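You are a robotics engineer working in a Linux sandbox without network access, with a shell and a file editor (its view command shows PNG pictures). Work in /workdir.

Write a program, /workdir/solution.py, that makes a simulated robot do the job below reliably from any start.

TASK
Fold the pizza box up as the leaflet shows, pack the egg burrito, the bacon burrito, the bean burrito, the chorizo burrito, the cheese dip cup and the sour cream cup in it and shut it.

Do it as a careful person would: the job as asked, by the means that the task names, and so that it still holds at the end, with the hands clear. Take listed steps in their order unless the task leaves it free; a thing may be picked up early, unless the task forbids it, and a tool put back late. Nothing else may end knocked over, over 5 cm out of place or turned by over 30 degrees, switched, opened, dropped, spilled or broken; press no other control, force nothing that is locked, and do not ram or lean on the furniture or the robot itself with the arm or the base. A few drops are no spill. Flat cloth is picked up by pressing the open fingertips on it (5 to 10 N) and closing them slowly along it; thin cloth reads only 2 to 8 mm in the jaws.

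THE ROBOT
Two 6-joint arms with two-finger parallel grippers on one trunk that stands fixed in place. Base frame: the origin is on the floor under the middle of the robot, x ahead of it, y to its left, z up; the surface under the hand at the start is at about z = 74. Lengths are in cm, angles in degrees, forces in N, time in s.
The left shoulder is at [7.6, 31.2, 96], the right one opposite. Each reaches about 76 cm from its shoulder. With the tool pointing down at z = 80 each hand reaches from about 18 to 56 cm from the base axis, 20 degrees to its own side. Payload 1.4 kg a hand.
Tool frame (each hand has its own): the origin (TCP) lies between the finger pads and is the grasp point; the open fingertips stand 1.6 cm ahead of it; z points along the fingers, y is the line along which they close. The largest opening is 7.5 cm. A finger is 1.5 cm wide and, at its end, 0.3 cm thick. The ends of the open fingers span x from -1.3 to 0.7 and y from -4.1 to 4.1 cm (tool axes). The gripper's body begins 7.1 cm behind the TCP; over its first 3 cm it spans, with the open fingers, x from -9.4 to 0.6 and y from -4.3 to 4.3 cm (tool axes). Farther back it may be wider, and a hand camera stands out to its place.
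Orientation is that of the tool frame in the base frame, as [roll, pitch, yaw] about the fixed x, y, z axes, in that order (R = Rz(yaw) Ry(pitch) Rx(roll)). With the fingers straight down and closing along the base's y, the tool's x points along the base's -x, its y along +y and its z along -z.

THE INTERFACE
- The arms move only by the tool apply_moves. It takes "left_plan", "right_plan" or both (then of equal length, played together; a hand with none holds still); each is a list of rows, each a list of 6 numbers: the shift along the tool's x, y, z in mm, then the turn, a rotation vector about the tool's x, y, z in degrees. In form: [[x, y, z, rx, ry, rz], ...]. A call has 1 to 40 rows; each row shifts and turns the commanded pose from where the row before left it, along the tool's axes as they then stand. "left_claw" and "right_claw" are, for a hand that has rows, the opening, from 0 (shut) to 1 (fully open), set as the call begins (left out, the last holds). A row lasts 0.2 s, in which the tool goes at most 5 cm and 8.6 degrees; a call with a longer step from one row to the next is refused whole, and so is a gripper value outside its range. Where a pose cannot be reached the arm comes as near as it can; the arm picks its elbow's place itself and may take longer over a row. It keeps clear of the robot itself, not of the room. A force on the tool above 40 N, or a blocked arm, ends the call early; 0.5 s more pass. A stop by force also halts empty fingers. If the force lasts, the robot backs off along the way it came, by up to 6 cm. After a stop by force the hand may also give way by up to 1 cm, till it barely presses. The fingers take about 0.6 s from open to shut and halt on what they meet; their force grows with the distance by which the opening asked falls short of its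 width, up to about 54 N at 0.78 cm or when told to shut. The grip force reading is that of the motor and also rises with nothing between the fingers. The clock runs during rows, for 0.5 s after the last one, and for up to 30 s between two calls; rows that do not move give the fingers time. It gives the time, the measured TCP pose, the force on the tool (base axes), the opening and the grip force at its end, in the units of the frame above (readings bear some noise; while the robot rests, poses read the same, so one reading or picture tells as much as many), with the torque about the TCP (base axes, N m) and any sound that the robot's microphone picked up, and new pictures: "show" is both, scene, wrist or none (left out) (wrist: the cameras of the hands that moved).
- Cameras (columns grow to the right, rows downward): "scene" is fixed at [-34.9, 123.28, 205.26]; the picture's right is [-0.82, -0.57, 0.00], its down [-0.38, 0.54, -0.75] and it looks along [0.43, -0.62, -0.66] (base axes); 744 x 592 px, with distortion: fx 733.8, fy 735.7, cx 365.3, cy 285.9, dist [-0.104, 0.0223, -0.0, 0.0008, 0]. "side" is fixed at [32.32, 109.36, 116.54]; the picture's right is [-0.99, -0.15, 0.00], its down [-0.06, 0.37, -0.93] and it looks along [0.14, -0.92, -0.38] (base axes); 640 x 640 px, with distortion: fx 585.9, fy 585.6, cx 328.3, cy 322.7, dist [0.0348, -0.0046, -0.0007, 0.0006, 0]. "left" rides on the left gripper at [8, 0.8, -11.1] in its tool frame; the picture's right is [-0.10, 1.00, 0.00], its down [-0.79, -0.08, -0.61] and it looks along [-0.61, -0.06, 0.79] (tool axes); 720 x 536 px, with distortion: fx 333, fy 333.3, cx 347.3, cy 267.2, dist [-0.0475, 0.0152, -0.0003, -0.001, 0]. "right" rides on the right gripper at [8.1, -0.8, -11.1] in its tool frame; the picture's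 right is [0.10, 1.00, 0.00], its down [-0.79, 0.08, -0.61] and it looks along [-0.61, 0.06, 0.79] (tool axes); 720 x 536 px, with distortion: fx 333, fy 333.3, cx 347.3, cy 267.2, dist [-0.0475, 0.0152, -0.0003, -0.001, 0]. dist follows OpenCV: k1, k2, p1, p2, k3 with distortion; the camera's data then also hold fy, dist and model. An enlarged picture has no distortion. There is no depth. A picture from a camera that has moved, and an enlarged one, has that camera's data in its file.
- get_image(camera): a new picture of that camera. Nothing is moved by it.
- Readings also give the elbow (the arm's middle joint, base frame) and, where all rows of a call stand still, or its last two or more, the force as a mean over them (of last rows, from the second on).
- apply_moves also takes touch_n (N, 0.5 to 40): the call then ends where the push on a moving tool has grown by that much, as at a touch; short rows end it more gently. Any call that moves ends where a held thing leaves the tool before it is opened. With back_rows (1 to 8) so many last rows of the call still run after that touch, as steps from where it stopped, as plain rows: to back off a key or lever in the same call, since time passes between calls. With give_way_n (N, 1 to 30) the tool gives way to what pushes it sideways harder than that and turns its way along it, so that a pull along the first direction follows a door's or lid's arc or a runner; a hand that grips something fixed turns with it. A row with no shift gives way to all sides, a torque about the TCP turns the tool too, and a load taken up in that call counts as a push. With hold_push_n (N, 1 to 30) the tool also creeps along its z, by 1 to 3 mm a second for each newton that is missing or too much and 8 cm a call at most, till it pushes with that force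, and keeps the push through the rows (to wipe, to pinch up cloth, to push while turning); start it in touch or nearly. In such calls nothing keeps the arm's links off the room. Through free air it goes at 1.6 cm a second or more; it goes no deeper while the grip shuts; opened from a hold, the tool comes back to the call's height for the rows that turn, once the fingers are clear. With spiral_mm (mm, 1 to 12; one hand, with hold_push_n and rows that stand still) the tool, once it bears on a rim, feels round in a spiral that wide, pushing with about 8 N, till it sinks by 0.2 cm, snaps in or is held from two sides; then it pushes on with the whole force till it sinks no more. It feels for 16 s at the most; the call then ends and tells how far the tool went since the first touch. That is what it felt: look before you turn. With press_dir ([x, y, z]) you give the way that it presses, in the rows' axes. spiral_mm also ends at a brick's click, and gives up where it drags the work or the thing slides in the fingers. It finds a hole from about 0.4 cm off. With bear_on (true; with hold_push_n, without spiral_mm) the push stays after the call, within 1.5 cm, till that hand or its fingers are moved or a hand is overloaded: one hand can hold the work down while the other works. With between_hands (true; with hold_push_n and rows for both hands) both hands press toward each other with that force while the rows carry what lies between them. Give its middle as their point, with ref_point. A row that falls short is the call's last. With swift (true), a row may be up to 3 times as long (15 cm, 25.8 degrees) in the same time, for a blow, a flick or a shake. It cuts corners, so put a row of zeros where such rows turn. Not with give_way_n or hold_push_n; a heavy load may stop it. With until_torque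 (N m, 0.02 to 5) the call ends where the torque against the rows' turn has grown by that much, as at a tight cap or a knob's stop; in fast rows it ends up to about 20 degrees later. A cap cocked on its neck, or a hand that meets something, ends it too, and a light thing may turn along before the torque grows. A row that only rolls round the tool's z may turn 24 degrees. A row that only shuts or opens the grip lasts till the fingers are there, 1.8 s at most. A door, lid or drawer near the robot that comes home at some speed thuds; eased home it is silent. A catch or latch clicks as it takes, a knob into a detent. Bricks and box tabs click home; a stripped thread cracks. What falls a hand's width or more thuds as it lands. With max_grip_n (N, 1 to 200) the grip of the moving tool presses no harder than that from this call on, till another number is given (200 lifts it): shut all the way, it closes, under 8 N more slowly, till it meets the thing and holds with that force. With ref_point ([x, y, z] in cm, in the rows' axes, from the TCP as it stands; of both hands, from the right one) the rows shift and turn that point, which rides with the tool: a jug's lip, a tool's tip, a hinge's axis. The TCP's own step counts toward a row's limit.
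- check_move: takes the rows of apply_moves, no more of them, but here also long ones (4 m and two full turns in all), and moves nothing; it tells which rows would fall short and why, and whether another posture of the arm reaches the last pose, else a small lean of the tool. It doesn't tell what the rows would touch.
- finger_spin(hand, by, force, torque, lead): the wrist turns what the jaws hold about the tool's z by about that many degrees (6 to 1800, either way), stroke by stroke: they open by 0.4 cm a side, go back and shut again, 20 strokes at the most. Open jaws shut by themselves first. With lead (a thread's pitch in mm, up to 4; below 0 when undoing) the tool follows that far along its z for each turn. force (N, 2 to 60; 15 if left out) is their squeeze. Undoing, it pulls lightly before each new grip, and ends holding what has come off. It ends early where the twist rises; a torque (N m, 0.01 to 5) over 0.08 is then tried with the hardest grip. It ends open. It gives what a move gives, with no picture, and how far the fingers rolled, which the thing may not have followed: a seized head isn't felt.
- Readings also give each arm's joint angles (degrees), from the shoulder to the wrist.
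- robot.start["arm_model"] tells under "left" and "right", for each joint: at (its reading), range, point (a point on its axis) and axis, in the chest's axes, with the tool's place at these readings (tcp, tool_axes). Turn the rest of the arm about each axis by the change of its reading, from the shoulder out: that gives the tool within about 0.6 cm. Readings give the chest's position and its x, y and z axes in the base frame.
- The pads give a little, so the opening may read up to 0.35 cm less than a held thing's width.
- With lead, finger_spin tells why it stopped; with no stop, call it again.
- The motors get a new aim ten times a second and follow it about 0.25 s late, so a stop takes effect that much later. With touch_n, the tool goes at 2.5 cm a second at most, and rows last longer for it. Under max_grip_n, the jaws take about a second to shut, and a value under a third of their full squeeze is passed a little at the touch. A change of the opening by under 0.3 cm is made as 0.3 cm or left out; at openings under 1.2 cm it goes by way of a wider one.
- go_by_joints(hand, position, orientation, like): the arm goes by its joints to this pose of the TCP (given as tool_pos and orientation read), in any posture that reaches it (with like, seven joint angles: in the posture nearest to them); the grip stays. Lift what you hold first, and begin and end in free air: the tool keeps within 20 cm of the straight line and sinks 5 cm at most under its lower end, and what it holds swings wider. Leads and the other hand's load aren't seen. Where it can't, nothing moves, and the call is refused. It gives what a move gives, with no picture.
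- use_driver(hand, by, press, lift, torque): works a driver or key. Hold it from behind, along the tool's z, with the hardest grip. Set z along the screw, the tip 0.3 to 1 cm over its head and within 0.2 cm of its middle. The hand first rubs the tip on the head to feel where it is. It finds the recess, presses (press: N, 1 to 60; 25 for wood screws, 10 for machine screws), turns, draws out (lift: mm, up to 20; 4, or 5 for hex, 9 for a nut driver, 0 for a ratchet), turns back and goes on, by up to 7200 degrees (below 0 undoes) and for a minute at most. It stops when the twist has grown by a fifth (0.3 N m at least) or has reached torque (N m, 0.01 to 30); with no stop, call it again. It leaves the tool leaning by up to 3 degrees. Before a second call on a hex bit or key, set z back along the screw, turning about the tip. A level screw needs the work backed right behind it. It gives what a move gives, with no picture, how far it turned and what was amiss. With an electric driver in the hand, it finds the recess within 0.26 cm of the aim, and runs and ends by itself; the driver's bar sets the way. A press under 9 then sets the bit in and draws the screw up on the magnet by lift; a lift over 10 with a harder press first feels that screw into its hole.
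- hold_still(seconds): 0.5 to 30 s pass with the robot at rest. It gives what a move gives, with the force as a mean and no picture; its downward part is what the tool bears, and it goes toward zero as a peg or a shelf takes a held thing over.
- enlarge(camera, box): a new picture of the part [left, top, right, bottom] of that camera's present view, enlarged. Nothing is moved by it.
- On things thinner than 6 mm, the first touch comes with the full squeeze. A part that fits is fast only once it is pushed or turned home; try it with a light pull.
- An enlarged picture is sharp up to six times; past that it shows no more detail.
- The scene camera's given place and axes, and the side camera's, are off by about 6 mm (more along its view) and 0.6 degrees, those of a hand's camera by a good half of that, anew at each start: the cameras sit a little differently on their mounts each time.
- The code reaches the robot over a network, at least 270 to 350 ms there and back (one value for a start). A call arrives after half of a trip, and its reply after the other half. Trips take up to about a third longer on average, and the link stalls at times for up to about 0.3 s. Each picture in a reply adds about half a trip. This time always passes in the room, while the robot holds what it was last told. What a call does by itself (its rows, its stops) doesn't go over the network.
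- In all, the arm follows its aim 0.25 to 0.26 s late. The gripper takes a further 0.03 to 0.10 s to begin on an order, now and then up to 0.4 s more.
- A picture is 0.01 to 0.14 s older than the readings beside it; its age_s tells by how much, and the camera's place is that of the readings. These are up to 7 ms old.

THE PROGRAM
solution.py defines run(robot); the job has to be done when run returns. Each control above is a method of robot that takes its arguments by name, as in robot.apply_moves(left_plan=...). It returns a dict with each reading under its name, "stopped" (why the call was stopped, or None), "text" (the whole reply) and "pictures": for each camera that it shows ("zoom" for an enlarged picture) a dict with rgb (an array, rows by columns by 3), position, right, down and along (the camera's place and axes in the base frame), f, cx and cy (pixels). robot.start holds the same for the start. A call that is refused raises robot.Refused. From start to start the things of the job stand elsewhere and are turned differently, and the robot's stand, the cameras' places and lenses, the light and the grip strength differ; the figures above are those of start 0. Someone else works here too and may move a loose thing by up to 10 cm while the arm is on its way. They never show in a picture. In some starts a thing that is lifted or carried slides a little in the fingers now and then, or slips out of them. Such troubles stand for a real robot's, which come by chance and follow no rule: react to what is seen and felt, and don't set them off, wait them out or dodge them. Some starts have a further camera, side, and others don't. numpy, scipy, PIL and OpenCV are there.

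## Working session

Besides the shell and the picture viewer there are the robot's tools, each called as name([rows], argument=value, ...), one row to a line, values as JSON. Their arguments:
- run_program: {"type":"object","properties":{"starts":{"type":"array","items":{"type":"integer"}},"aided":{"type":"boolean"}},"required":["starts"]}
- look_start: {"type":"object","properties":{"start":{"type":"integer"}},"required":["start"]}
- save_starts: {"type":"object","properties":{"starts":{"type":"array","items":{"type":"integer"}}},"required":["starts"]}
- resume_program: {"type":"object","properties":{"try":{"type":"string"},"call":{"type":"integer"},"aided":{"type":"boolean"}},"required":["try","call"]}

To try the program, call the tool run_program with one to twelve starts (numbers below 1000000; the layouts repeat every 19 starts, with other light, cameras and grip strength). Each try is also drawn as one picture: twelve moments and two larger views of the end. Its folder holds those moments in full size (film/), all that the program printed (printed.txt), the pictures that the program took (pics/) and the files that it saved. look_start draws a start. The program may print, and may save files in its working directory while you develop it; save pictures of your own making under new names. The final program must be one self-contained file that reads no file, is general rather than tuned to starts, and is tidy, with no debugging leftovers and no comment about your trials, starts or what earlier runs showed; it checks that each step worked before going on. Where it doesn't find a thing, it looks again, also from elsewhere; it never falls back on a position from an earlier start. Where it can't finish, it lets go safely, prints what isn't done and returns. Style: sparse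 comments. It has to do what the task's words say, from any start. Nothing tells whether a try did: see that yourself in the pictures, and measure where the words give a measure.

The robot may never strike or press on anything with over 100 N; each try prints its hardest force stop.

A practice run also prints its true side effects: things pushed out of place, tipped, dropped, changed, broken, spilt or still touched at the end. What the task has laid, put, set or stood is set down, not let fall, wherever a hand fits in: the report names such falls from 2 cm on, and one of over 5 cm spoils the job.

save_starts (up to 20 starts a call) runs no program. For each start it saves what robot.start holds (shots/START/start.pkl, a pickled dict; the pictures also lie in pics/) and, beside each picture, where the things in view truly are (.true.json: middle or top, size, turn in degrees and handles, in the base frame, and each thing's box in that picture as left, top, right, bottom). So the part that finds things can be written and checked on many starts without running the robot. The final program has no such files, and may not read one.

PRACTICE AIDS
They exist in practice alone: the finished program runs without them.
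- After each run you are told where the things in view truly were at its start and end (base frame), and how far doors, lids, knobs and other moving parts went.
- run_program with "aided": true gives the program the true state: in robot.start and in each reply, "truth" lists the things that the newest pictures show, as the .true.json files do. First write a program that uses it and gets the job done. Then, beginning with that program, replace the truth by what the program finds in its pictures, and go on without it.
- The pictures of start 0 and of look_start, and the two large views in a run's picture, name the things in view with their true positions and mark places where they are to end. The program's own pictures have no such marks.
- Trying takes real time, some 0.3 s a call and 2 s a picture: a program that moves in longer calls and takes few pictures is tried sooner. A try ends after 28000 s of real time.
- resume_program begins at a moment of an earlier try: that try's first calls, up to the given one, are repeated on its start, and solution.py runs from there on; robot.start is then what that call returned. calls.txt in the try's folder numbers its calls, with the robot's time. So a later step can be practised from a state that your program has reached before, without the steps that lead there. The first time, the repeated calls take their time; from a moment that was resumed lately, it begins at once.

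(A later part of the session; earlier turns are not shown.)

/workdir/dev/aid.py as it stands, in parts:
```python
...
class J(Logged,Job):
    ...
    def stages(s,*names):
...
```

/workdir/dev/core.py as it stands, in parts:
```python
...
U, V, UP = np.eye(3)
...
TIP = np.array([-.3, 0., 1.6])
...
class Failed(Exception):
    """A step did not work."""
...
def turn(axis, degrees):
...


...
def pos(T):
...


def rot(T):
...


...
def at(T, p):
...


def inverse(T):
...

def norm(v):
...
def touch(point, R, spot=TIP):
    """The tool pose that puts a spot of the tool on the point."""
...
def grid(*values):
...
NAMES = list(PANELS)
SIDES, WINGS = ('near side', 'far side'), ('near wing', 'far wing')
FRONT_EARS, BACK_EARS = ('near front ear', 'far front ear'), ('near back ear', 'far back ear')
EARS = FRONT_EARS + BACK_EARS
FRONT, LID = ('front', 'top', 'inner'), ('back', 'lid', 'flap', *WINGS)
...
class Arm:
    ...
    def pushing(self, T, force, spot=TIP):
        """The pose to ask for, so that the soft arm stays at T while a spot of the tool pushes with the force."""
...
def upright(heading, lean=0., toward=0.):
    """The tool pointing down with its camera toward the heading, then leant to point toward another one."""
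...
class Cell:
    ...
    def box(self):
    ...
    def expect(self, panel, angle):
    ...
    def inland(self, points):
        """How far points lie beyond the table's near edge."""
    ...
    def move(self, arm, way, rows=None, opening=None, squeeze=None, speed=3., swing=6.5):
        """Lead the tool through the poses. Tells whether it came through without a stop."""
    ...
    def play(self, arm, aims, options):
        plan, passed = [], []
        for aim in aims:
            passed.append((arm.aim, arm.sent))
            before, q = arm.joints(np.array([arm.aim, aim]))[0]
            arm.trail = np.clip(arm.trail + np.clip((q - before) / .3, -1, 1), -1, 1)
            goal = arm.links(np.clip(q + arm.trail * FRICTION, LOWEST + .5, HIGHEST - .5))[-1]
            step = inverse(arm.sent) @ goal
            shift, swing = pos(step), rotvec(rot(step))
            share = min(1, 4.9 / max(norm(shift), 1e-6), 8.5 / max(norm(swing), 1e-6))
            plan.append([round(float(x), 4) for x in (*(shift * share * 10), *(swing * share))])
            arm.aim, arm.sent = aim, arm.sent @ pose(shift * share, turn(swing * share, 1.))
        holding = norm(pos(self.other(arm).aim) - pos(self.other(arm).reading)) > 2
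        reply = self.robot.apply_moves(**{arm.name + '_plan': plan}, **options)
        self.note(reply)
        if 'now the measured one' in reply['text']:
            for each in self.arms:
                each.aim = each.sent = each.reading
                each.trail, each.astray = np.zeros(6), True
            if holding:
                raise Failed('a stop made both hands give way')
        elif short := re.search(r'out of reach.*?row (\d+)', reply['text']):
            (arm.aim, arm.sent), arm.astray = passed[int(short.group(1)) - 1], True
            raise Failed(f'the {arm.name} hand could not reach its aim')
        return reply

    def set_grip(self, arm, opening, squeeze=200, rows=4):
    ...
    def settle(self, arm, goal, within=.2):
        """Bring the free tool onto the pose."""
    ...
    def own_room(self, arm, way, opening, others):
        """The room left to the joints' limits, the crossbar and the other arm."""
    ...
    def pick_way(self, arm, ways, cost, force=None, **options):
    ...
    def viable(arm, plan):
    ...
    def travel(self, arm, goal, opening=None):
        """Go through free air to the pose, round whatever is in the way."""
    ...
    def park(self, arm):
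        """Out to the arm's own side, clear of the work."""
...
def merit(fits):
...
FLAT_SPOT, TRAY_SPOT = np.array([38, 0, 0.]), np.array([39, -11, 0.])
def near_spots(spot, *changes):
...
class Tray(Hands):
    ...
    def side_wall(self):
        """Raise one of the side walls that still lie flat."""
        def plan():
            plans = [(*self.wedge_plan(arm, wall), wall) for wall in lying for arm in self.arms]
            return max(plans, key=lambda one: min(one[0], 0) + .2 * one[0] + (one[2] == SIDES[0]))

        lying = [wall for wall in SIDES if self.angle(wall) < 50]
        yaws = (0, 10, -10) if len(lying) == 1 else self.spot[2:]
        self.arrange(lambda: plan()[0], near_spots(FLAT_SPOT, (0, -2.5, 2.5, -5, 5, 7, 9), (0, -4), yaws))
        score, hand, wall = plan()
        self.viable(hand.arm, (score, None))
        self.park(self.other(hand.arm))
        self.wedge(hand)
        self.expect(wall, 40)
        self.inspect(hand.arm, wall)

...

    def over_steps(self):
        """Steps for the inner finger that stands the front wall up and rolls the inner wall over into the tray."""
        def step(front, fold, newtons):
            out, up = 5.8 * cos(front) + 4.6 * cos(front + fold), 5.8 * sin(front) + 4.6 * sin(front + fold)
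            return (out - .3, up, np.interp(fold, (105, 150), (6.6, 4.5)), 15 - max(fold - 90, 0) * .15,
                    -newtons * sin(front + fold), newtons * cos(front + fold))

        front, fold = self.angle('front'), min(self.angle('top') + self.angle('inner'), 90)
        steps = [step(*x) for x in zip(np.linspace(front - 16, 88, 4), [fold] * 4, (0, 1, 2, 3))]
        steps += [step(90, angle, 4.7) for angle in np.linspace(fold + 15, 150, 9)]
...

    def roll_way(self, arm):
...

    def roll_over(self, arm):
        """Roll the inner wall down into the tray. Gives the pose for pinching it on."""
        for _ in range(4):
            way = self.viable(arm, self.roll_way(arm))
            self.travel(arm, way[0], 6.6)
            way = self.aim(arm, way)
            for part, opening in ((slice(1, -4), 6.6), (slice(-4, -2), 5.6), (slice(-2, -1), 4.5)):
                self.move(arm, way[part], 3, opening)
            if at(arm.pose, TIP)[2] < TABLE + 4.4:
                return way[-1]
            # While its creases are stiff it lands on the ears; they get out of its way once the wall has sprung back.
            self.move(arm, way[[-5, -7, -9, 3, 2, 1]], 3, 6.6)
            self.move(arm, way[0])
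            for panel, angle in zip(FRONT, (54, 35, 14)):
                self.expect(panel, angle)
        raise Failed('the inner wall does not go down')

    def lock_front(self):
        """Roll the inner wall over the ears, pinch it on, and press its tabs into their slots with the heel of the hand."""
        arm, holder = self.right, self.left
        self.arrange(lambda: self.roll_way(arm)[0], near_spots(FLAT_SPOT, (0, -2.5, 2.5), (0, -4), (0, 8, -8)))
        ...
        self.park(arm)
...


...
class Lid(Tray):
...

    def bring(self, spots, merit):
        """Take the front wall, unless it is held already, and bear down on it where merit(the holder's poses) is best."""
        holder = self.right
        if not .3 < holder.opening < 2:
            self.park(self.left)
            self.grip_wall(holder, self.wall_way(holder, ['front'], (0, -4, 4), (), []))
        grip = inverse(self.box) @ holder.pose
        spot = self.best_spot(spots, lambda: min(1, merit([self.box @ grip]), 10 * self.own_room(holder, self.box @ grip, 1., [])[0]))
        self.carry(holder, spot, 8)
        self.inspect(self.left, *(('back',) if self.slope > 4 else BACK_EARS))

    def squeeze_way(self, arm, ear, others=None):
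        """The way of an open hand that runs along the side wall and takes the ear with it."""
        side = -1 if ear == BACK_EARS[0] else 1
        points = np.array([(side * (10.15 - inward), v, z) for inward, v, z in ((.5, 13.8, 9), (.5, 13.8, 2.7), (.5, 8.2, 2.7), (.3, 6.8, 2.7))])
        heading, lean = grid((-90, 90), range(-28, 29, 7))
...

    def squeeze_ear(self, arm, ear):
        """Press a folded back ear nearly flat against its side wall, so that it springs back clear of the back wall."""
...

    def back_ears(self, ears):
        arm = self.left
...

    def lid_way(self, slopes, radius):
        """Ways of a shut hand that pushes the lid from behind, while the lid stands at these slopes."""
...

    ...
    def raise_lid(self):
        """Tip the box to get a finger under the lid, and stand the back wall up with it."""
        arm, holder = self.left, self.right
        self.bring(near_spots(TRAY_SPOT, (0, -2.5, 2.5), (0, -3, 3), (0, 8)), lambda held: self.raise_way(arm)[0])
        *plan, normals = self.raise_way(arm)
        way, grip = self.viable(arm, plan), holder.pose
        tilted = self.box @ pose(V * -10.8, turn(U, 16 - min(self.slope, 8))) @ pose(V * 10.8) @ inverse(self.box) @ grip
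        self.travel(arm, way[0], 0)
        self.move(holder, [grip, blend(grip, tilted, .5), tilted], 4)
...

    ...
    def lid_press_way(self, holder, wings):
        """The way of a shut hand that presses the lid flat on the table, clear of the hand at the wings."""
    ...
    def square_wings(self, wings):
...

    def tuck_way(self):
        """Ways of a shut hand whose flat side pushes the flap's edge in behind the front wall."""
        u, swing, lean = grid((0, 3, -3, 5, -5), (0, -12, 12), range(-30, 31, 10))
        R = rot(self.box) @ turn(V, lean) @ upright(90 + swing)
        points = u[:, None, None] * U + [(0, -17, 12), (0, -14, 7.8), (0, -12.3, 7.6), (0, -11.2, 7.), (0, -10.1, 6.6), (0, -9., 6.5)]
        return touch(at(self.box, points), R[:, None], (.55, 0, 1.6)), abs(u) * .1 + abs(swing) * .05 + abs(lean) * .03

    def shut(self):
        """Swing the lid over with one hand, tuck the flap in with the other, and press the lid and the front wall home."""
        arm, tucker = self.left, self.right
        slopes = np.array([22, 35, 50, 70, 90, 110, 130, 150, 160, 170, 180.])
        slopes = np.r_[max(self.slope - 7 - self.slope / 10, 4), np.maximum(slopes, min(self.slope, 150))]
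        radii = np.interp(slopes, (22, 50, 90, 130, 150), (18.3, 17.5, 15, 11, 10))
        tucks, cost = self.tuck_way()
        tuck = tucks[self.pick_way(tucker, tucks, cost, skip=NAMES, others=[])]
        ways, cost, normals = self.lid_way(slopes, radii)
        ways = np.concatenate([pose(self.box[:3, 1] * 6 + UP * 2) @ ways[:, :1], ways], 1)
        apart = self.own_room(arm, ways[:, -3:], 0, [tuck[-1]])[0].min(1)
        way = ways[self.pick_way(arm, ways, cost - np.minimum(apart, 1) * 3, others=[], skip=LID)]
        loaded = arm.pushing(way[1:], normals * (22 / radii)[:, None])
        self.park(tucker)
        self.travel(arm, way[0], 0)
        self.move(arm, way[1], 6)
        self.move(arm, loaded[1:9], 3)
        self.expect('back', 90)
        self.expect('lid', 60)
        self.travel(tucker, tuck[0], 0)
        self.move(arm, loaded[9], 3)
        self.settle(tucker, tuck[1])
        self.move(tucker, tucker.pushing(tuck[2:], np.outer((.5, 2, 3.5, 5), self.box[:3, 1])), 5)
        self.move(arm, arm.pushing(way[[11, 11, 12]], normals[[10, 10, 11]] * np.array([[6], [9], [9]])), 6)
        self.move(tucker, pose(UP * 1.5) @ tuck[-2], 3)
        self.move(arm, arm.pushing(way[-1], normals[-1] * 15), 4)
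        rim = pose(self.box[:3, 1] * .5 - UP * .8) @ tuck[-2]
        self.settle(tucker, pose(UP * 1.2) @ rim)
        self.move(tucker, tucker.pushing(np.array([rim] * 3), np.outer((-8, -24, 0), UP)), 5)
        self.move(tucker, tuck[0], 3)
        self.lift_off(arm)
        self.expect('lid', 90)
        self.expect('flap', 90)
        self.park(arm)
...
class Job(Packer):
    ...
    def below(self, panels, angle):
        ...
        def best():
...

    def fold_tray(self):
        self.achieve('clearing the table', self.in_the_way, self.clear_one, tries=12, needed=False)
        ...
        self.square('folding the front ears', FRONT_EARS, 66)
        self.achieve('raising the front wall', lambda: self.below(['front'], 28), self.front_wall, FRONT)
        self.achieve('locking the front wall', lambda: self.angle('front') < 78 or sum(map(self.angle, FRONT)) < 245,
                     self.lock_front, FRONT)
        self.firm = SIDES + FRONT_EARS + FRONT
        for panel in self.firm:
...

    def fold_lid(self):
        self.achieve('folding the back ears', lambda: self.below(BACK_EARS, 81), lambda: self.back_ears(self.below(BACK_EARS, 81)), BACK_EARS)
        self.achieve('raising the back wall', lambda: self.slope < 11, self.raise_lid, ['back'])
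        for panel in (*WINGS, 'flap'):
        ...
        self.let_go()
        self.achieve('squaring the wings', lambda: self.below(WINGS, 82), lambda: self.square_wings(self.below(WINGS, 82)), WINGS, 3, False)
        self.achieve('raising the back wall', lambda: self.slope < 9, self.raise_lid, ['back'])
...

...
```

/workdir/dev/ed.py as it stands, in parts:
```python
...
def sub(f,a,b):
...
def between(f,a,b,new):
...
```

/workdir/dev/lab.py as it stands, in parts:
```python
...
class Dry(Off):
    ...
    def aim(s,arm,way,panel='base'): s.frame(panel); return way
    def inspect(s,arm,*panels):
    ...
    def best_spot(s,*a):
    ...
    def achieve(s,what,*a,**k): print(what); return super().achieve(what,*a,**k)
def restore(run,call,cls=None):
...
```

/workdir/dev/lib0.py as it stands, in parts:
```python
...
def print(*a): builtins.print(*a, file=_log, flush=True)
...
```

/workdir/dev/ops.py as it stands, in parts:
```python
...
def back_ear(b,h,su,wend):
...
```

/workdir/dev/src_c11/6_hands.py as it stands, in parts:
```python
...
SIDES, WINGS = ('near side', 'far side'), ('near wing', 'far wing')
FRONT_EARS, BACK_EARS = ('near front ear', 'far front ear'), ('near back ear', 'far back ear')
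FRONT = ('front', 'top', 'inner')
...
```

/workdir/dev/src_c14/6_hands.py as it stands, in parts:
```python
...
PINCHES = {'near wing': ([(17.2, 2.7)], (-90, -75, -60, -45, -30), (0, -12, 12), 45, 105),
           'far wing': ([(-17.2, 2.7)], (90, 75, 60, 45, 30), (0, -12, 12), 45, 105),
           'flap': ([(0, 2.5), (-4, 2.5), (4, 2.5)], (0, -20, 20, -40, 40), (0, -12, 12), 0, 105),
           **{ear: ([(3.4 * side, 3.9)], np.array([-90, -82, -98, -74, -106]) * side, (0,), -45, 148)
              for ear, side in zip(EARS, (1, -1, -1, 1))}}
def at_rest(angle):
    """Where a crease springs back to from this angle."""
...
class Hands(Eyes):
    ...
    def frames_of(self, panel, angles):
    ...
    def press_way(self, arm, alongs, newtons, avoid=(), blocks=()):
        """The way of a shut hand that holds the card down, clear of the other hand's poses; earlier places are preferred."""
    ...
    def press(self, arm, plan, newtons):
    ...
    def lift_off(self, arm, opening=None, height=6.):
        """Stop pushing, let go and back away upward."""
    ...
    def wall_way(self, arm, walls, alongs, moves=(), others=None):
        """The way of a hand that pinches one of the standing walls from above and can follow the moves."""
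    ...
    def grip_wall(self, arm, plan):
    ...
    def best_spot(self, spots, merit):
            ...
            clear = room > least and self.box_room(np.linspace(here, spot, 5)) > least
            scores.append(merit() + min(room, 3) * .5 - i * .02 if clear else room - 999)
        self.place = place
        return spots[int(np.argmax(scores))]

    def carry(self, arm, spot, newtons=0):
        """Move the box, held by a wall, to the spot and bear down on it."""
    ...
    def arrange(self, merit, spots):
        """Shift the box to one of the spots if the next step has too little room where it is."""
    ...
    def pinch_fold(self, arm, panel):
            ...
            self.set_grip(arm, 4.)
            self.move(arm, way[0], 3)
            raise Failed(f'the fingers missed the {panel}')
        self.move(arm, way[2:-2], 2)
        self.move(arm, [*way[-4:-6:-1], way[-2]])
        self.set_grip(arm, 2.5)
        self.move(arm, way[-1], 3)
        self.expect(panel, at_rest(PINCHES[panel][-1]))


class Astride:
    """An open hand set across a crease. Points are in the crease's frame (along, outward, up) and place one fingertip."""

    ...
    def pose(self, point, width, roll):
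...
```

```bash
cd /workdir; sed -n 214,260p dev/src/2_vision.py; dev/m 080_start3 355:415 4 440
```

```text
def cover_box(views, start, spread, random):
    """The box's place and angles, near the start, at which it hides most card and least table from the views."""
    middle, free = np.array([*start[:2], TABLE]) + V * 6, np.flatnonzero(spread)
    eyes = [pos(view.camera()) for view in views]
    cards = [(view.card(PATCH + middle) * np.minimum(35 / norm(PATCH + middle - eye), 1) ** 2 * CELL ** 2).astype(np.float32)
             for view, eye in zip(views, eyes)]

    def costs(states):
        total = 2 * np.log1p(((states - start)[:, free] / spread[free]) ** 2).sum(1)
        corners = at((box_pose(states[:, :6])[:, None] @ panel_frames(states[:, 6:]))[:, :, None], CORNERS)
        for card, eye in zip(cards, eyes):
            ground = eye + (corners - eye) * (eye[2] - TABLE) / np.maximum(eye[2] - corners[..., 2:], 2)
            for i, outlines in enumerate((((ground - middle)[..., [1, 0]] / CELL + 160) * 16).astype(np.int32, order='C')):
                mask = np.zeros(card.shape, np.uint8)
                for outline in outlines:
                    cv2.fillConvexPoly(mask, outline, 1, shift=4)
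                total[i] -= cv2.mean(card, mask)[0] * cv2.countNonZero(mask)
        return total

    pool = np.tile(start, (40, 1))
    pool[1:] += spread * random.normal(size=pool[1:].shape) * random.uniform(.5, 4, (39, 1))
    pool[:, 6:] = np.clip(pool[:, 6:], LEAST, 130)
    cost = costs(pool)
    for _ in range(70):
        best, one, other = pool[np.argsort(cost)[random.integers(6, size=40)]], *pool[random.integers(40, size=(2, 40))]
        trials = np.where(random.random(pool.shape) < .7, pool + (best - pool + one - other) * random.uniform(.3, .9, (40, 1)), pool)
        jumps = spread * random.standard_cauchy(pool.shape) * (random.random(pool.shape) < .5 / len(free))
        trials = np.where(random.random(pool.shape) < .02, start, trials + np.clip(jumps, -10 * spread, 10 * spread))
        trials[:, 6:] = np.clip(trials[:, 6:], LEAST, 130)
        trial_cost = costs(trials)
        pool[trial_cost < cost], cost = trials[trial_cost < cost], np.minimum(cost, trial_cost)
    return pool[cost.argmin()]


LEAFLET = pose(R=turn(V, -60))
SKETCHES = np.array([(h, a, 0) for h in (22.6, 14.2) for a in (15.2, 5, -5.3, -15.6)] + [(5.2, a, 0) for a in (15.2, 2.5, -13.1)])


def find_leaflet(views):
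    """The leaflet's foot from its eleven sketches, and how many of them the best view shows."""
    points = at(LEAFLET, (SKETCHES + np.array([0, 4.7, -4.7])[:, None, None] * V).reshape(-1, 3))

    def counts(T):
        warmth = np.array([view.sample(at(T, points))[0] for view in views]).reshape(len(views), -1, 3, len(SKETCHES))
        return np.nansum(np.clip((warmth[:, :, 0] - warmth[:, :, 1:].max(2)) / .2, -.5, 1), -1)

    spots = np.column_stack(grid(np.arange(44, 88, 1.5), np.arange(-30, 31, 1.5), range(-30, 31, 5)))
/workdir/runs/080_start3 14
```

View /tmp/a.png

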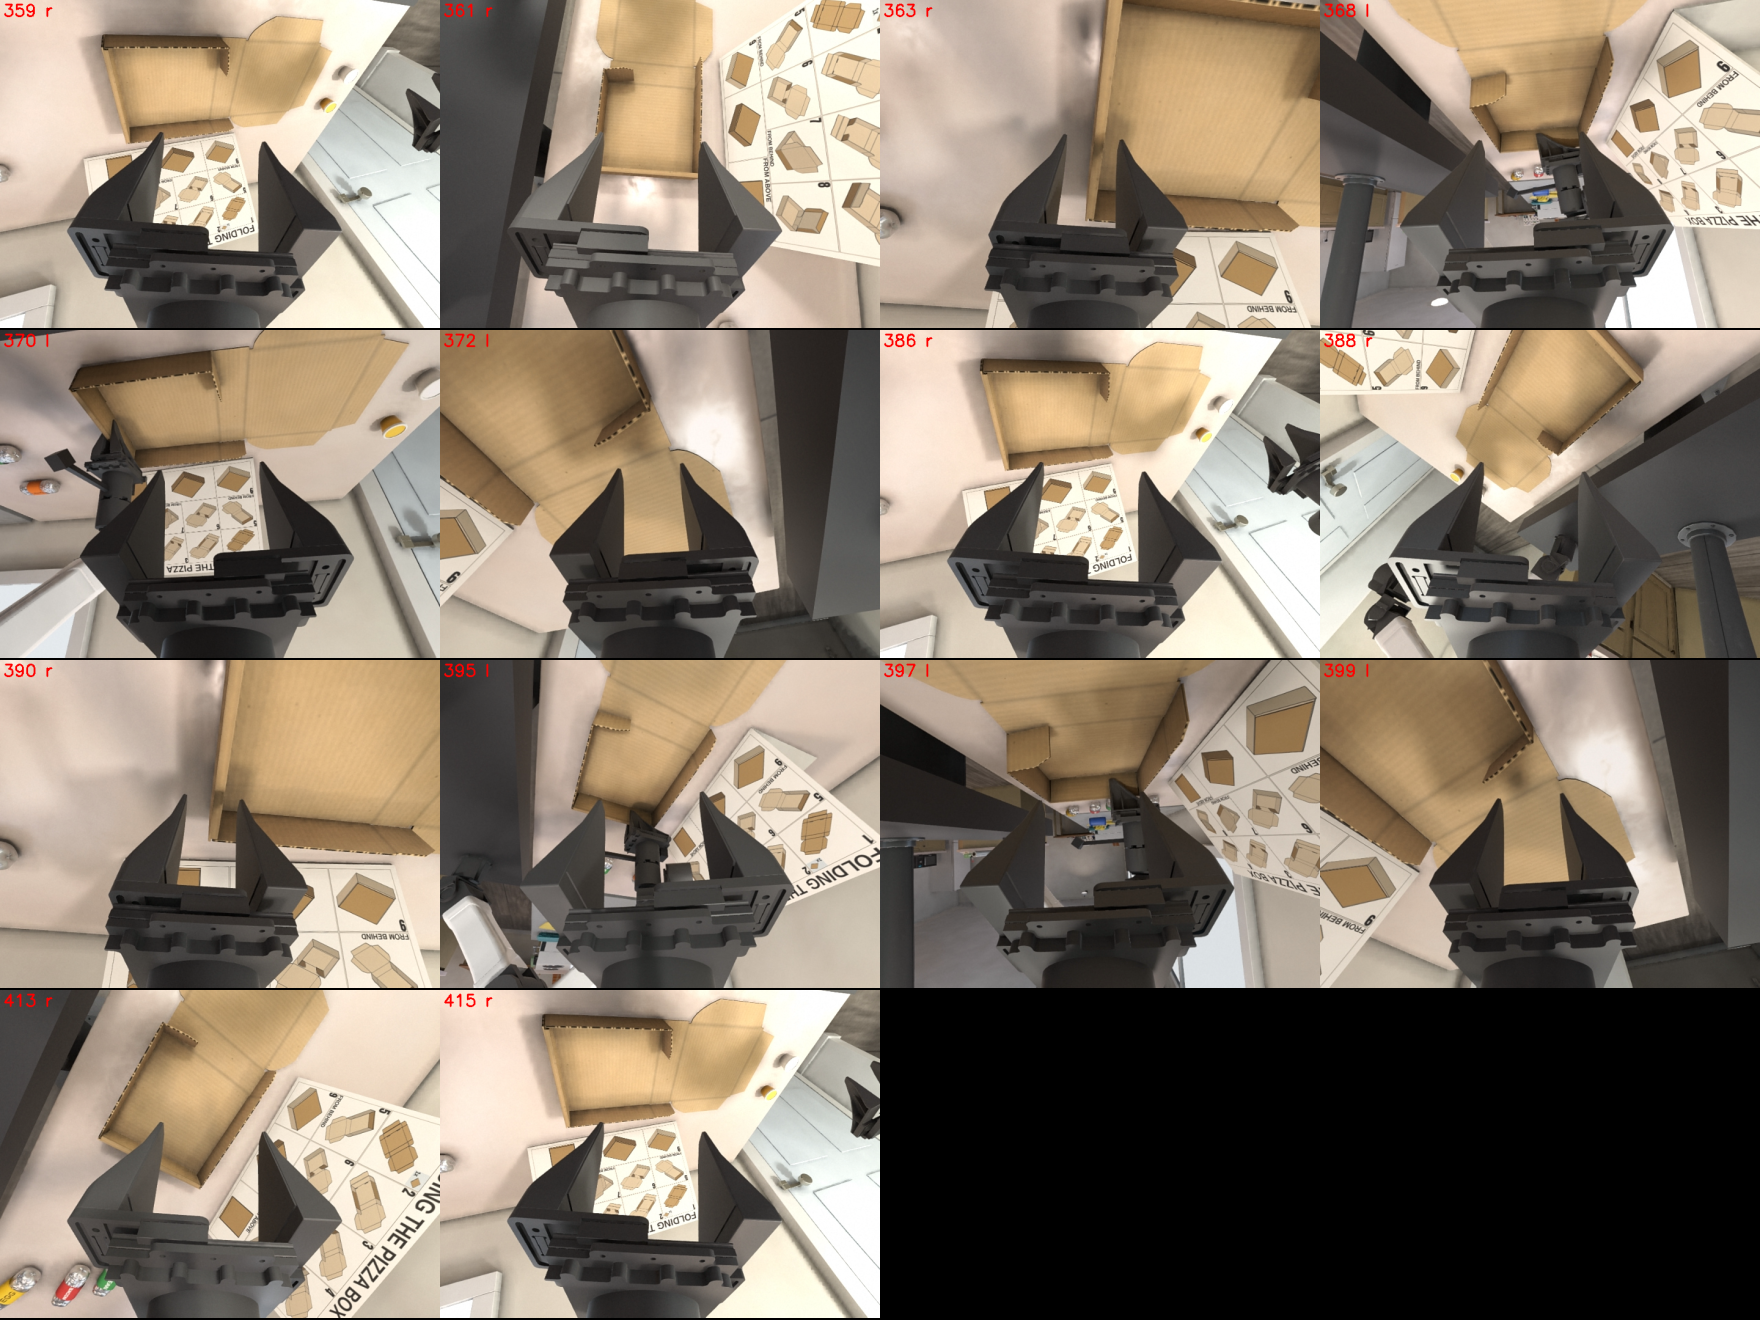

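```bash
cd /workdir; cp -r dev/src dev/src_c15; dev/py - <<'EOF'
from ed import *
# out of reach at the very end of a move is harmless
sub('4',"""            raise Failed(f'the {arm.name} hand could not reach its aim')
""","""            if norm(pos(aims[-1]) - pos(arm.aim)) > .3:
                raise Failed(f'the {arm.name} hand could not reach its aim')
""")
# ears
sub('6',"""            self.move(arm, way[0], 3)
            raise Failed(f'the fingers missed the {panel}')
        self.move(arm, way[2:-2], 2)
        self.move(arm, [*way[-4:-6:-1], way[-2]])
        self.set_grip(arm, 2.5)
        self.move(arm, way[-1], 3)
        self.expect(panel, at_rest(PINCHES[panel][-1]))
""","""            self.move(arm, way[0], 3)
            if panel in EARS:
                # An ear that stands over card shows no outline, so it may be farther in than it looks.
                self.expect(panel, 62 if self.angle(panel) < 45 else 20)
            raise Failed(f'the fingers missed the {panel}')
        self.expect(panel, at_rest(PINCHES[panel][-1]))
        self.move(arm, way[2:-2], 2)
        self.move(arm, [*way[-4:-6:-1], way[-2]])
        self.set_grip(arm, 2.5)
        self.move(arm, way[-1], 3)
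""")
sub('6',"""            scores.append(merit() + min(room, 3) * .5 - i * .02 if clear else room - 999)
""","""            footing = min(room, 3) * .5 + min(self.inland(spot) - 9, 0)
            scores.append(merit() + footing - i * .02 if clear else room - 999)
""")
sub('7',"(0, -2.5, 2.5, -5, 5, 7, 9), (0, -4), yaws)","(0, -2.5, 2.5, -5, 5, 7, 9, 11, 13), (0, -4), yaws)")
between('7',"    def roll_over(self, arm):","    def lock_front(self):",'''    def roll_over(self, arm):
        """Roll the inner wall down into the tray. Gives the pose for pinching it on."""
        for _ in range(5):
            way = self.viable(arm, self.roll_way(arm))
            self.travel(arm, way[0], 6.6)
            way = self.aim(arm, way)
            for part, opening in ((slice(1, -4), 6.6), (slice(-4, -2), 5.6), (slice(-2, -1), 4.5)):
                self.move(arm, way[part], 3, opening)
            _, v, height = at(inverse(self.box) @ arm.pose, TIP)
            if v < -12.2:
                raise Failed('the inner wall slipped past the finger')
            if height < 4.9:
                return way[-1]
            # While its creases are stiff it lands on the ears; they get out of its way once the wall has sprung back.
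            self.move(arm, pose(np.outer((0, -2, -11), self.box[:3, 1]) + np.outer((0, 7 - height, 7.5 - height), UP)) @ arm.pose, (3, 3, 8))
            for panel, angle in zip(FRONT, (54, 35, np.interp(height, (4.9, 5.8), (48, 14)))):
                self.expect(panel, angle)
        raise Failed('the inner wall does not go down')

''')
sub('7','''    def over_steps(self):''','''    def pull_front(self):
        """Raise a front wall that has fallen flat, by its inner wall."""
        arm, holder = self.right, self.left
        rims = at(self.frames_of('front', np.linspace(self.angle('front'), 85, 6)), V * 5.5)
        moves = pose(rims - rims[0])
        plan = self.wall_way(arm, ['inner'], (0,), moves, [])
        self.park(arm)
        self.press(holder, self.press_way(holder, (13.4, 19, 25), 20, list(self.viable(arm, plan))), 20)
        self.move(arm, arm.pushing(moves @ self.grip_wall(arm, plan), self.box[:3, 1] * 3), 4)
        self.move(arm, moves[2] @ plan[1][1], 4)
        self.lift_off(arm, 5., 8.)
        for panel, angle in zip(FRONT, (44, 25, 20)):
            self.expect(panel, angle)
        self.lift_off(holder)
        self.park(holder)
        self.inspect(arm, *FRONT)

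    def over_steps(self):''')
sub('z','''        self.achieve('raising the front wall', lambda: self.below(['front'], 28), self.front_wall, FRONT)
        self.achieve('locking the front wall', lambda: self.angle('front') < 78 or sum(map(self.angle, FRONT)) < 245,
                     self.lock_front, FRONT)
''','''        self.achieve('locking the front wall', self.front_step, lambda: self.front_step()(), FRONT, 9)
''')
sub('z','''    def fold_tray(self):''','''    def front_step(self):
        """What the front wall needs next."""
        front, fold = self.angle('front'), self.angle('top') + self.angle('inner')
        if front < 28:
            return self.pull_front if fold > 50 else self.front_wall
        return self.lock_front if front < 78 or front + fold < 245 else None

    def fold_tray(self):''')
# ears one at a time
between('8',"    def bring(self, spots, merit):","    def squeeze_way(",'''    def bring(self, spots, merit):
        """Take the front wall, unless it is held already, and bear down on it where merit(the holder's poses) is best."""
        holder = self.right
        if not .3 < holder.opening < 2:
            self.park(self.left)
            self.grip_wall(holder, self.wall_way(holder, ['front'], (2, 0, 4, -3), (), []))
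        for _ in range(2):
            grip = inverse(self.box) @ holder.pose
            spot = self.best_spot(spots, lambda: min(1.5, merit([self.box @ grip]), 10 * self.own_room(holder, self.box @ grip, 1., [])[0]))
            self.carry(holder, spot, 8)
            self.inspect(self.left, *(('back',) if self.slope > 4 else BACK_EARS))
            if merit(None) > -20:
                break

''')
between('8',"    def back_ears(self, ears):","    def lid_way(",'''    def back_ear(self, ear):
        arm = self.left
        spots = np.vstack([self.spot, near_spots(FLAT_SPOT, (0, -2.5, 2.5), (0, 4, -4, 7), (0, 8, -8))])
        self.bring(spots, lambda held: min(way(arm, ear, held)[0] for way in (self.pinch_way, self.squeeze_way)))
        if self.angle(ear) < 60:
            self.pinch_fold(arm, ear)
        self.squeeze_ear(arm, ear)
        self.inspect(arm, ear)

''')
sub('z',"""        self.achieve('folding the back ears', lambda: self.below(BACK_EARS, 81), lambda: self.back_ears(self.below(BACK_EARS, 81)), BACK_EARS)
""","""        for ear in BACK_EARS:
            self.achieve(f'folding the {ear}', lambda: self.below([ear], 81), lambda: self.back_ear(ear), [ear])
""")
sub('8',"""        arm, holder = self.left, self.right
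        way = self.viable(holder, self.lid_press_way(holder, wings))
""","""        arm, holder = self.left, self.right
        if self.lid_press_way(holder, wings)[0] < -2:
            wings = wings[:1]
        self.arrange(lambda: self.lid_press_way(holder, wings)[0], near_spots(TRAY_SPOT, (0, -2, 2, -4), (0, 3), (0, 6, -6, 12)))
        way = self.viable(holder, self.lid_press_way(holder, wings))
""")
sub('z',"WINGS, 3, False)","WINGS, 6, False)")
between('8',"    def tuck_way(self):",None,'''    def tuck_way(self):
        """Ways of a shut hand whose flat side pushes the flap's edge in behind the front wall."""
        u, swing, lean = grid((0, 3, -3, 5, -5), (0, -12, 12), range(-30, 31, 10))
        R = rot(self.box) @ turn(V, lean) @ upright(90 + swing)
        points = u[:, None, None] * U + [(0, -17, 12), (0, -14, 8.4), (0, -12.3, 7.9), (0, -11.2, 7.3), (0, -10.1, 7.), (0, -9.3, 6.9)]
        return touch(at(self.box, points), R[:, None], (.55, 0, 1.6)), abs(u) * .1 + abs(swing) * .05 + abs(lean) * .03

    def tuck_flap(self, arm, way):
        """Push the flap in; a finger that the front wall stops comes again higher up."""
        inward = self.box[:3, 1]
        for higher in (0, .7, 1.4):
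            self.settle(arm, pose(UP * higher) @ way[1])
            self.move(arm, arm.pushing(pose(UP * higher) @ way[2:], np.outer((.5, 2, 3.5, 5), inward)), 5)
            if (pos(way[-1]) - pos(arm.pose)) @ inward < .2:
                return

    def shut(self):
        """Swing the lid over with one hand, tuck the flap in with the other, and press the lid and the front wall home."""
        arm, tucker = self.left, self.right
        self.park(arm)
        self.inspect(tucker)
        slopes = np.array([22, 35, 50, 70, 90, 110, 130, 150, 158, 170, 180.])
        slopes = np.r_[max(self.slope - 7 - self.slope / 10, 4), np.maximum(slopes, min(self.slope, 150))]
        radii = np.interp(slopes, (22, 50, 90, 130, 150), (18.3, 17.5, 15, 11, 10))
        tucks, cost = self.tuck_way()
        tuck = tucks[self.pick_way(tucker, tucks, cost, skip=NAMES, others=[])]
        ways, cost, normals = self.lid_way(slopes, radii)
        ways = np.concatenate([pose(self.box[:3, 1] * 6 + UP * 2) @ ways[:, :1], ways], 1)
        apart = self.own_room(arm, ways[:, -3:], 0, [tuck[-1]])[0].min(1)
        way = ways[self.pick_way(arm, ways, cost - np.minimum(apart, 1) * 3, others=[], skip=LID)]
        loaded = arm.pushing(way[1:], normals * (22 / radii)[:, None])
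        self.park(tucker)
        self.travel(arm, way[0], 0)
        self.move(arm, way[1], 6)
        self.move(arm, loaded[1:9], 3)
        self.expect('back', 90)
        self.expect('lid', 60)
        self.travel(tucker, tuck[0], 0)
        self.move(arm, loaded[9], 3)
        self.tuck_flap(tucker, tuck)
        self.move(arm, arm.pushing(way[[11, 11, 12]], normals[[10, 10, 11]] * np.array([[6], [9], [9]])), 6)
        self.move(tucker, pose(UP * .8 - self.box[:3, 1] * .3) @ tuck[-2], 3)
        self.move(arm, arm.pushing(way[-1], normals[-1] * 15), 4)
        rim = pose(self.box[:3, 1] * 1.1 - UP * 1.2) @ tuck[-2]
        self.settle(tucker, pose(UP * 1.2) @ rim)
        self.move(tucker, tucker.pushing(np.array([rim] * 3), np.outer((-8, -24, 0), UP)), 5)
        self.move(tucker, tuck[0], 3)
        self.lift_off(arm)
        self.expect('lid', 90)
        self.expect('flap', 90)
        self.park(arm)
        self.inspect(tucker, 'lid', 'flap')
''')
EOF
grep -n "skip=\[\*walls" dev/src/6_hands.py; cat > /tmp/e.py <<'EOF'
from lab import *
s=restore('080_start13',405,Dry); print(s.angles); s.pull_front()
s=restore('080_start15',375,Dry); 
try: s.lock_front()
except Failed as e: print(e)
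s=restore('080_start3',333,Dry); s.back_ear(BACK_EARS[0]); s.back_ear(BACK_EARS[1])
s=restore('080_start18',455,Dry); s.square_wings(list(WINGS)); s.square_wings(list(WINGS[1:]))
s=restore('080_start12',760,Dry); s.shut()
EOF
time dev/py /tmp/e.py
```

```text
68:                                  others=others, opening=4., skip=[*walls, *FRONT[1:]])
[ 0.  80.1 76.1 60.   3.2 85.4 -2.3 14.1 20.6 56.3  0.   0.   0.   0.   0. ]
  inspect right ('front', 'top', 'inner') [35.5  0.9  8. ]
the inner wall slipped past the finger
   spot [35.5  4.   0. ] 0.4 s
  inspect left ('near back ear', 'far back ear') [35.5  4.   0. ]
  inspect left ('near back ear',) [35.5  4.   0. ]
   spot [35.5  4.   0. ] 0.3 s
  inspect left ('near back ear', 'far back ear') [35.5  4.   0. ]
  inspect left ('far back ear',) [35.5  4.   0. ]
   choose sweep_way left -42.9
  inspect left ('back', 'near wing', 'far wing') [ 39.1 -10.9   0.7]
   choose sweep_way left -42.9
   choose sweep_way left -42.9
   spot [ 37. -11.   6.] 100.7 s
  inspect right () [ 37. -11.   6.]
  inspect left ('back', 'near wing', 'far wing') [ 37. -11.   6.]
  inspect right () [ 39.5 -11.6   0.1]
  inspect right ('lid', 'flap') [ 39.5 -11.6   0.1]
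real	2m23.128s
user	1m56.909s
sys	0m26.251s
```

```bash
cd /workdir; cp solution.py dev/full_driver.py; cat > solution.py <<'EOF'
import sys; sys.path.insert(0,'/workdir/dev')
from aid import *
def run(robot):
    s=J(robot); s.peek=('roll_over','pull_front','lock_front'); s.peek_cam='scene'; s.show=(*FRONT,*FRONT_EARS); s.most={'locking':4,'raising':2}; s.limit=2700
    s.a=lambda: s.achieve('locking the front wall', s.front_step, lambda: s.front_step()(), FRONT, 9)
    s.b=lambda: s.achieve('raising the side walls', lambda: s.below(SIDES, 50), s.side_wall, SIDES, 12)
    f=s.__dict__.pop('b' if s.below(SIDES,50) else 'a'); s.__dict__.pop('a',0); s.__dict__.pop('b',0)
    J.go=lambda s:f()
    s.stages('go')
EOF
```

```text
(no output)
```

resume_program(try="080_start13", call=405, aided=true)

```text
start 13: the program ran to its end; ended at 1202 s after 84 calls; force stops 0; side effects: none; picture: runs/081_start13/film.png
truly, at the start (base frame, cm): pizza box middle [35.6, -9.3, 74.1], turned 5.0 degrees; egg burrito middle [24.1, -35.9, 75.8], turned -180.0 degrees; pizza box inside top [35.6, -9.1, 74.3], turned 5.0 degrees; bacon burrito middle [35.0, -39.6, 75.8], turned -86.0 degrees; bean burrito middle [43.6, -43.4, 75.8], turned -90.0 degrees; chorizo burrito middle [61.9, -25.5, 75.8], turned 152.0 degrees; cheese dip cup middle [42.3, 43.4, 75.7], turned -52.0 degrees; sour cream cup middle [57.7, 44.1, 75.7], turned -145.0 degrees; pizza box front wall middle [36.8, -22.6, 74.1], turned to -0.0 degrees (shut 90.0, open 0.0); pizza box left back ear middle [21.5, 2.8, 74.1], turned to 0.0 degrees (shut 90.0, open 0.0); pizza box wall top middle [37.1, -25.7, 74.1], turned to -0.0 degrees (shut 90.0, open 0.0); pizza box back wall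 middle [34.3, 4.1, 74.1], turned to -0.0 degrees (shut 90.0, open 0.0); pizza box inner wall middle [37.4, -28.7, 74.1], turned to -0.0 degrees (shut 90.0, open 0.0); pizza box left front ear middle [24.0, -23.6, 74.1], turned to -0.0 degrees (shut 90.0, open 0.0); pizza box left lid wing middle [21.3, 16.2, 74.1], turned to 0.0 degrees (shut 90.0, open 0.0); pizza box lid middle [33.1, 17.0, 74.1], turned to 0.0 degrees (shut 90.0, open 0.0)
truly, at the end (base frame, cm): pizza box middle [35.3, 0.4, 74.2], turned 8.0 degrees; egg burrito middle [31.2, -53.7, 75.8], turned 29.0 degrees; pizza box inside top [35.3, 0.6, 74.3], turned 8.0 degrees; bacon burrito middle [35.0, -39.6, 75.8], turned -86.0 degrees; bean burrito middle [43.6, -43.4, 75.8], turned -90.0 degrees; chorizo burrito middle [53.4, -39.5, 75.8], turned 89.0 degrees; cheese dip cup middle [42.1, 51.2, 75.7], turned -52.0 degrees; sour cream cup middle [33.2, 53.0, 75.7], turned -151.0 degrees; pizza box wall top middle [36.7, -9.8, 79.7], turned to 84.2 degrees (shut 90.0, open 0.0); pizza box left front ear middle [29.5, -10.8, 77.0], turned to 89.6 degrees (shut 90.0, open 0.0); pizza box front wall middle [36.8, -10.2, 76.9], turned to 89.5 degrees (shut 90.0, open 0.0); pizza box inner wall middle [36.7, -9.5, 77.0], turned to 95.0 degrees (shut 90.0, open 0.0); pizza box lid flap middle [30.1, 38.8, 74.2], turned to 0.0 degrees (shut 90.0, open 0.0); pizza box right front ear middle [43.9, -8.8, 77.0], turned to 89.6 degrees (shut 90.0, open 0.0); pizza box left side middle [25.2, -1.0, 76.9], turned to 89.0 degrees (shut 90.0, open 0.0); pizza box lid middle [31.8, 26.5, 74.1], turned to 0.0 degrees (shut 90.0, open 0.0)
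truly, parts that move: pizza box front wall turns from 90 (shut) to 0 (open) degrees: -0 at the start, -0.3 to 96.4 on the way, 89.5 at the end; pizza box left back ear turns from 90 (shut) to 0 (open) degrees: 0 at the start, -11.2 to 0.4 on the way, -0.4 at the end; pizza box wall top turns from 90 (shut) to 0 (open) degrees: -0 at the start, -0 to 84.2 on the way, 84.2 at the end; pizza box back wall turns from 90 (shut) to 0 (open) degrees: -0 at the start, -2.4 to 1.6 on the way, -0 at the end; pizza box inner wall turns from 90 (shut) to 0 (open) degrees: -0 at the start, -1.6 to 120.7 on the way, 95 at the end; pizza box left front ear turns from 90 (shut) to 0 (open) degrees: -0 at the start, -11.2 to 147.9 on the way, 89.6 at the end; pizza box left lid wing turns from 90 (shut) to 0 (open) degrees: 0 at the start, 0 to 0.3 on the way, 0.2 at the end; pizza box lid turns from 90 (shut) to 0 (open) degrees: 0 at the start, -0.2 to 0.3 on the way, 0 at the end
```

resume_program(try="080_start15", call=375, aided=true)

```text
start 15: the program ran to its end; ended at 1222 s after 114 calls; force stops 1, the hardest at 40 N; side effects: none; picture: runs/082_start15/film.png
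truly, at the start (base frame, cm): pizza box middle [40.7, -10.2, 74.1], turned 32.0 degrees; egg burrito middle [63.3, -36.0, 75.8], turned 109.0 degrees; pizza box inside top [40.6, -10.1, 74.3], turned 32.0 degrees; bacon burrito middle [37.7, -46.9, 75.8], turned 18.0 degrees; bean burrito middle [34.7, -36.6, 75.8], turned 15.0 degrees; chorizo burrito middle [54.7, -33.1, 75.8], turned -93.0 degrees; cheese dip cup middle [68.3, 30.1, 75.7], turned -131.0 degrees; sour cream cup middle [54.9, 25.0, 75.7], turned 20.0 degrees; pizza box back wall middle [33.7, 1.2, 74.1], turned to -0.0 degrees (shut 90.0, open 0.0); pizza box left back ear middle [22.8, -5.7, 74.1], turned to 0.0 degrees (shut 90.0, open 0.0); pizza box lid middle [26.9, 12.2, 74.1], turned to 0.0 degrees (shut 90.0, open 0.0); pizza box left lid wing middle [16.6, 6.3, 74.1], turned to 0.0 degrees (shut 90.0, open 0.0); pizza box left front ear middle [36.7, -28.3, 74.1], turned to -0.0 degrees (shut 90.0, open 0.0); pizza box right back ear middle [44.8, 7.8, 74.1], turned to 0.0 degrees (shut 90.0, open 0.0); pizza box right lid wing middle [36.9, 18.7, 74.1], turned to 0.0 degrees (shut 90.0, open 0.0); pizza box left side middle [29.7, -17.0, 74.1], turned to 0.0 degrees (shut 90.0, open 0.0)
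truly, at the end (base frame, cm): pizza box middle [37.5, -0.9, 74.1], turned -1.0 degrees; egg burrito middle [63.3, -36.0, 75.8], turned 109.0 degrees; pizza box inside top [37.5, -0.8, 74.3], turned -1.0 degrees; bacon burrito middle [37.7, -46.9, 75.8], turned 18.0 degrees; bean burrito middle [41.5, -55.9, 75.8], turned -1.0 degrees; chorizo burrito middle [49.5, -40.3, 75.8], turned -91.0 degrees; cheese dip cup middle [68.3, 30.1, 75.7], turned -131.0 degrees; sour cream cup middle [45.7, 50.9, 75.7], turned 20.0 degrees; pizza box wall top middle [37.3, -11.3, 79.7], turned to 80.6 degrees (shut 90.0, open 0.0); pizza box lid flap middle [38.4, 37.8, 74.2], turned to 0.0 degrees (shut 90.0, open 0.0); pizza box left front ear middle [30.1, -11.1, 77.0], turned to 89.6 degrees (shut 90.0, open 0.0); pizza box inner wall middle [37.3, -10.9, 77.1], turned to 98.6 degrees (shut 90.0, open 0.0); pizza box front wall middle [37.3, -11.6, 76.9], turned to 89.6 degrees (shut 90.0, open 0.0); pizza box right front ear middle [44.6, -11.4, 77.0], turned to 89.6 degrees (shut 90.0, open 0.0); pizza box left lid wing middle [26.2, 26.0, 74.2], turned to 0.1 degrees (shut 90.0, open 0.0); pizza box left side middle [27.3, -0.7, 76.9], turned to 88.9 degrees (shut 90.0, open 0.0)
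truly, parts that move: pizza box back wall turns from 90 (shut) to 0 (open) degrees: -0 at the start, -0.8 to 1.5 on the way, 0 at the end; pizza box left back ear turns from 90 (shut) to 0 (open) degrees: 0 at the start, -22.8 to 0.2 on the way, -7.6 at the end; pizza box lid turns from 90 (shut) to 0 (open) degrees: 0 at the start, -0.2 to 0.2 on the way, -0 at the end; pizza box left lid wing turns from 90 (shut) to 0 (open) degrees: 0 at the start, 0 to 0.1 on the way, 0.1 at the end; pizza box left front ear turns from 90 (shut) to 0 (open) degrees: -0 at the start, -22.9 to 148.4 on the way, 89.6 at the end; pizza box right back ear turns from 90 (shut) to 0 (open) degrees: 0 at the start, -8.2 to 0.2 on the way, -0.8 at the end; pizza box right lid wing turns from 90 (shut) to 0 (open) degrees: 0 at the start, 0 to 0.4 on the way, 0.4 at the end; pizza box left side turns from 90 (shut) to 0 (open) degrees: 0 at the start, 0 to 144.7 on the way, 88.9 at the end
locking the front wall: a stop made both hands give way
locking the front wall: a stop made both hands give way
```

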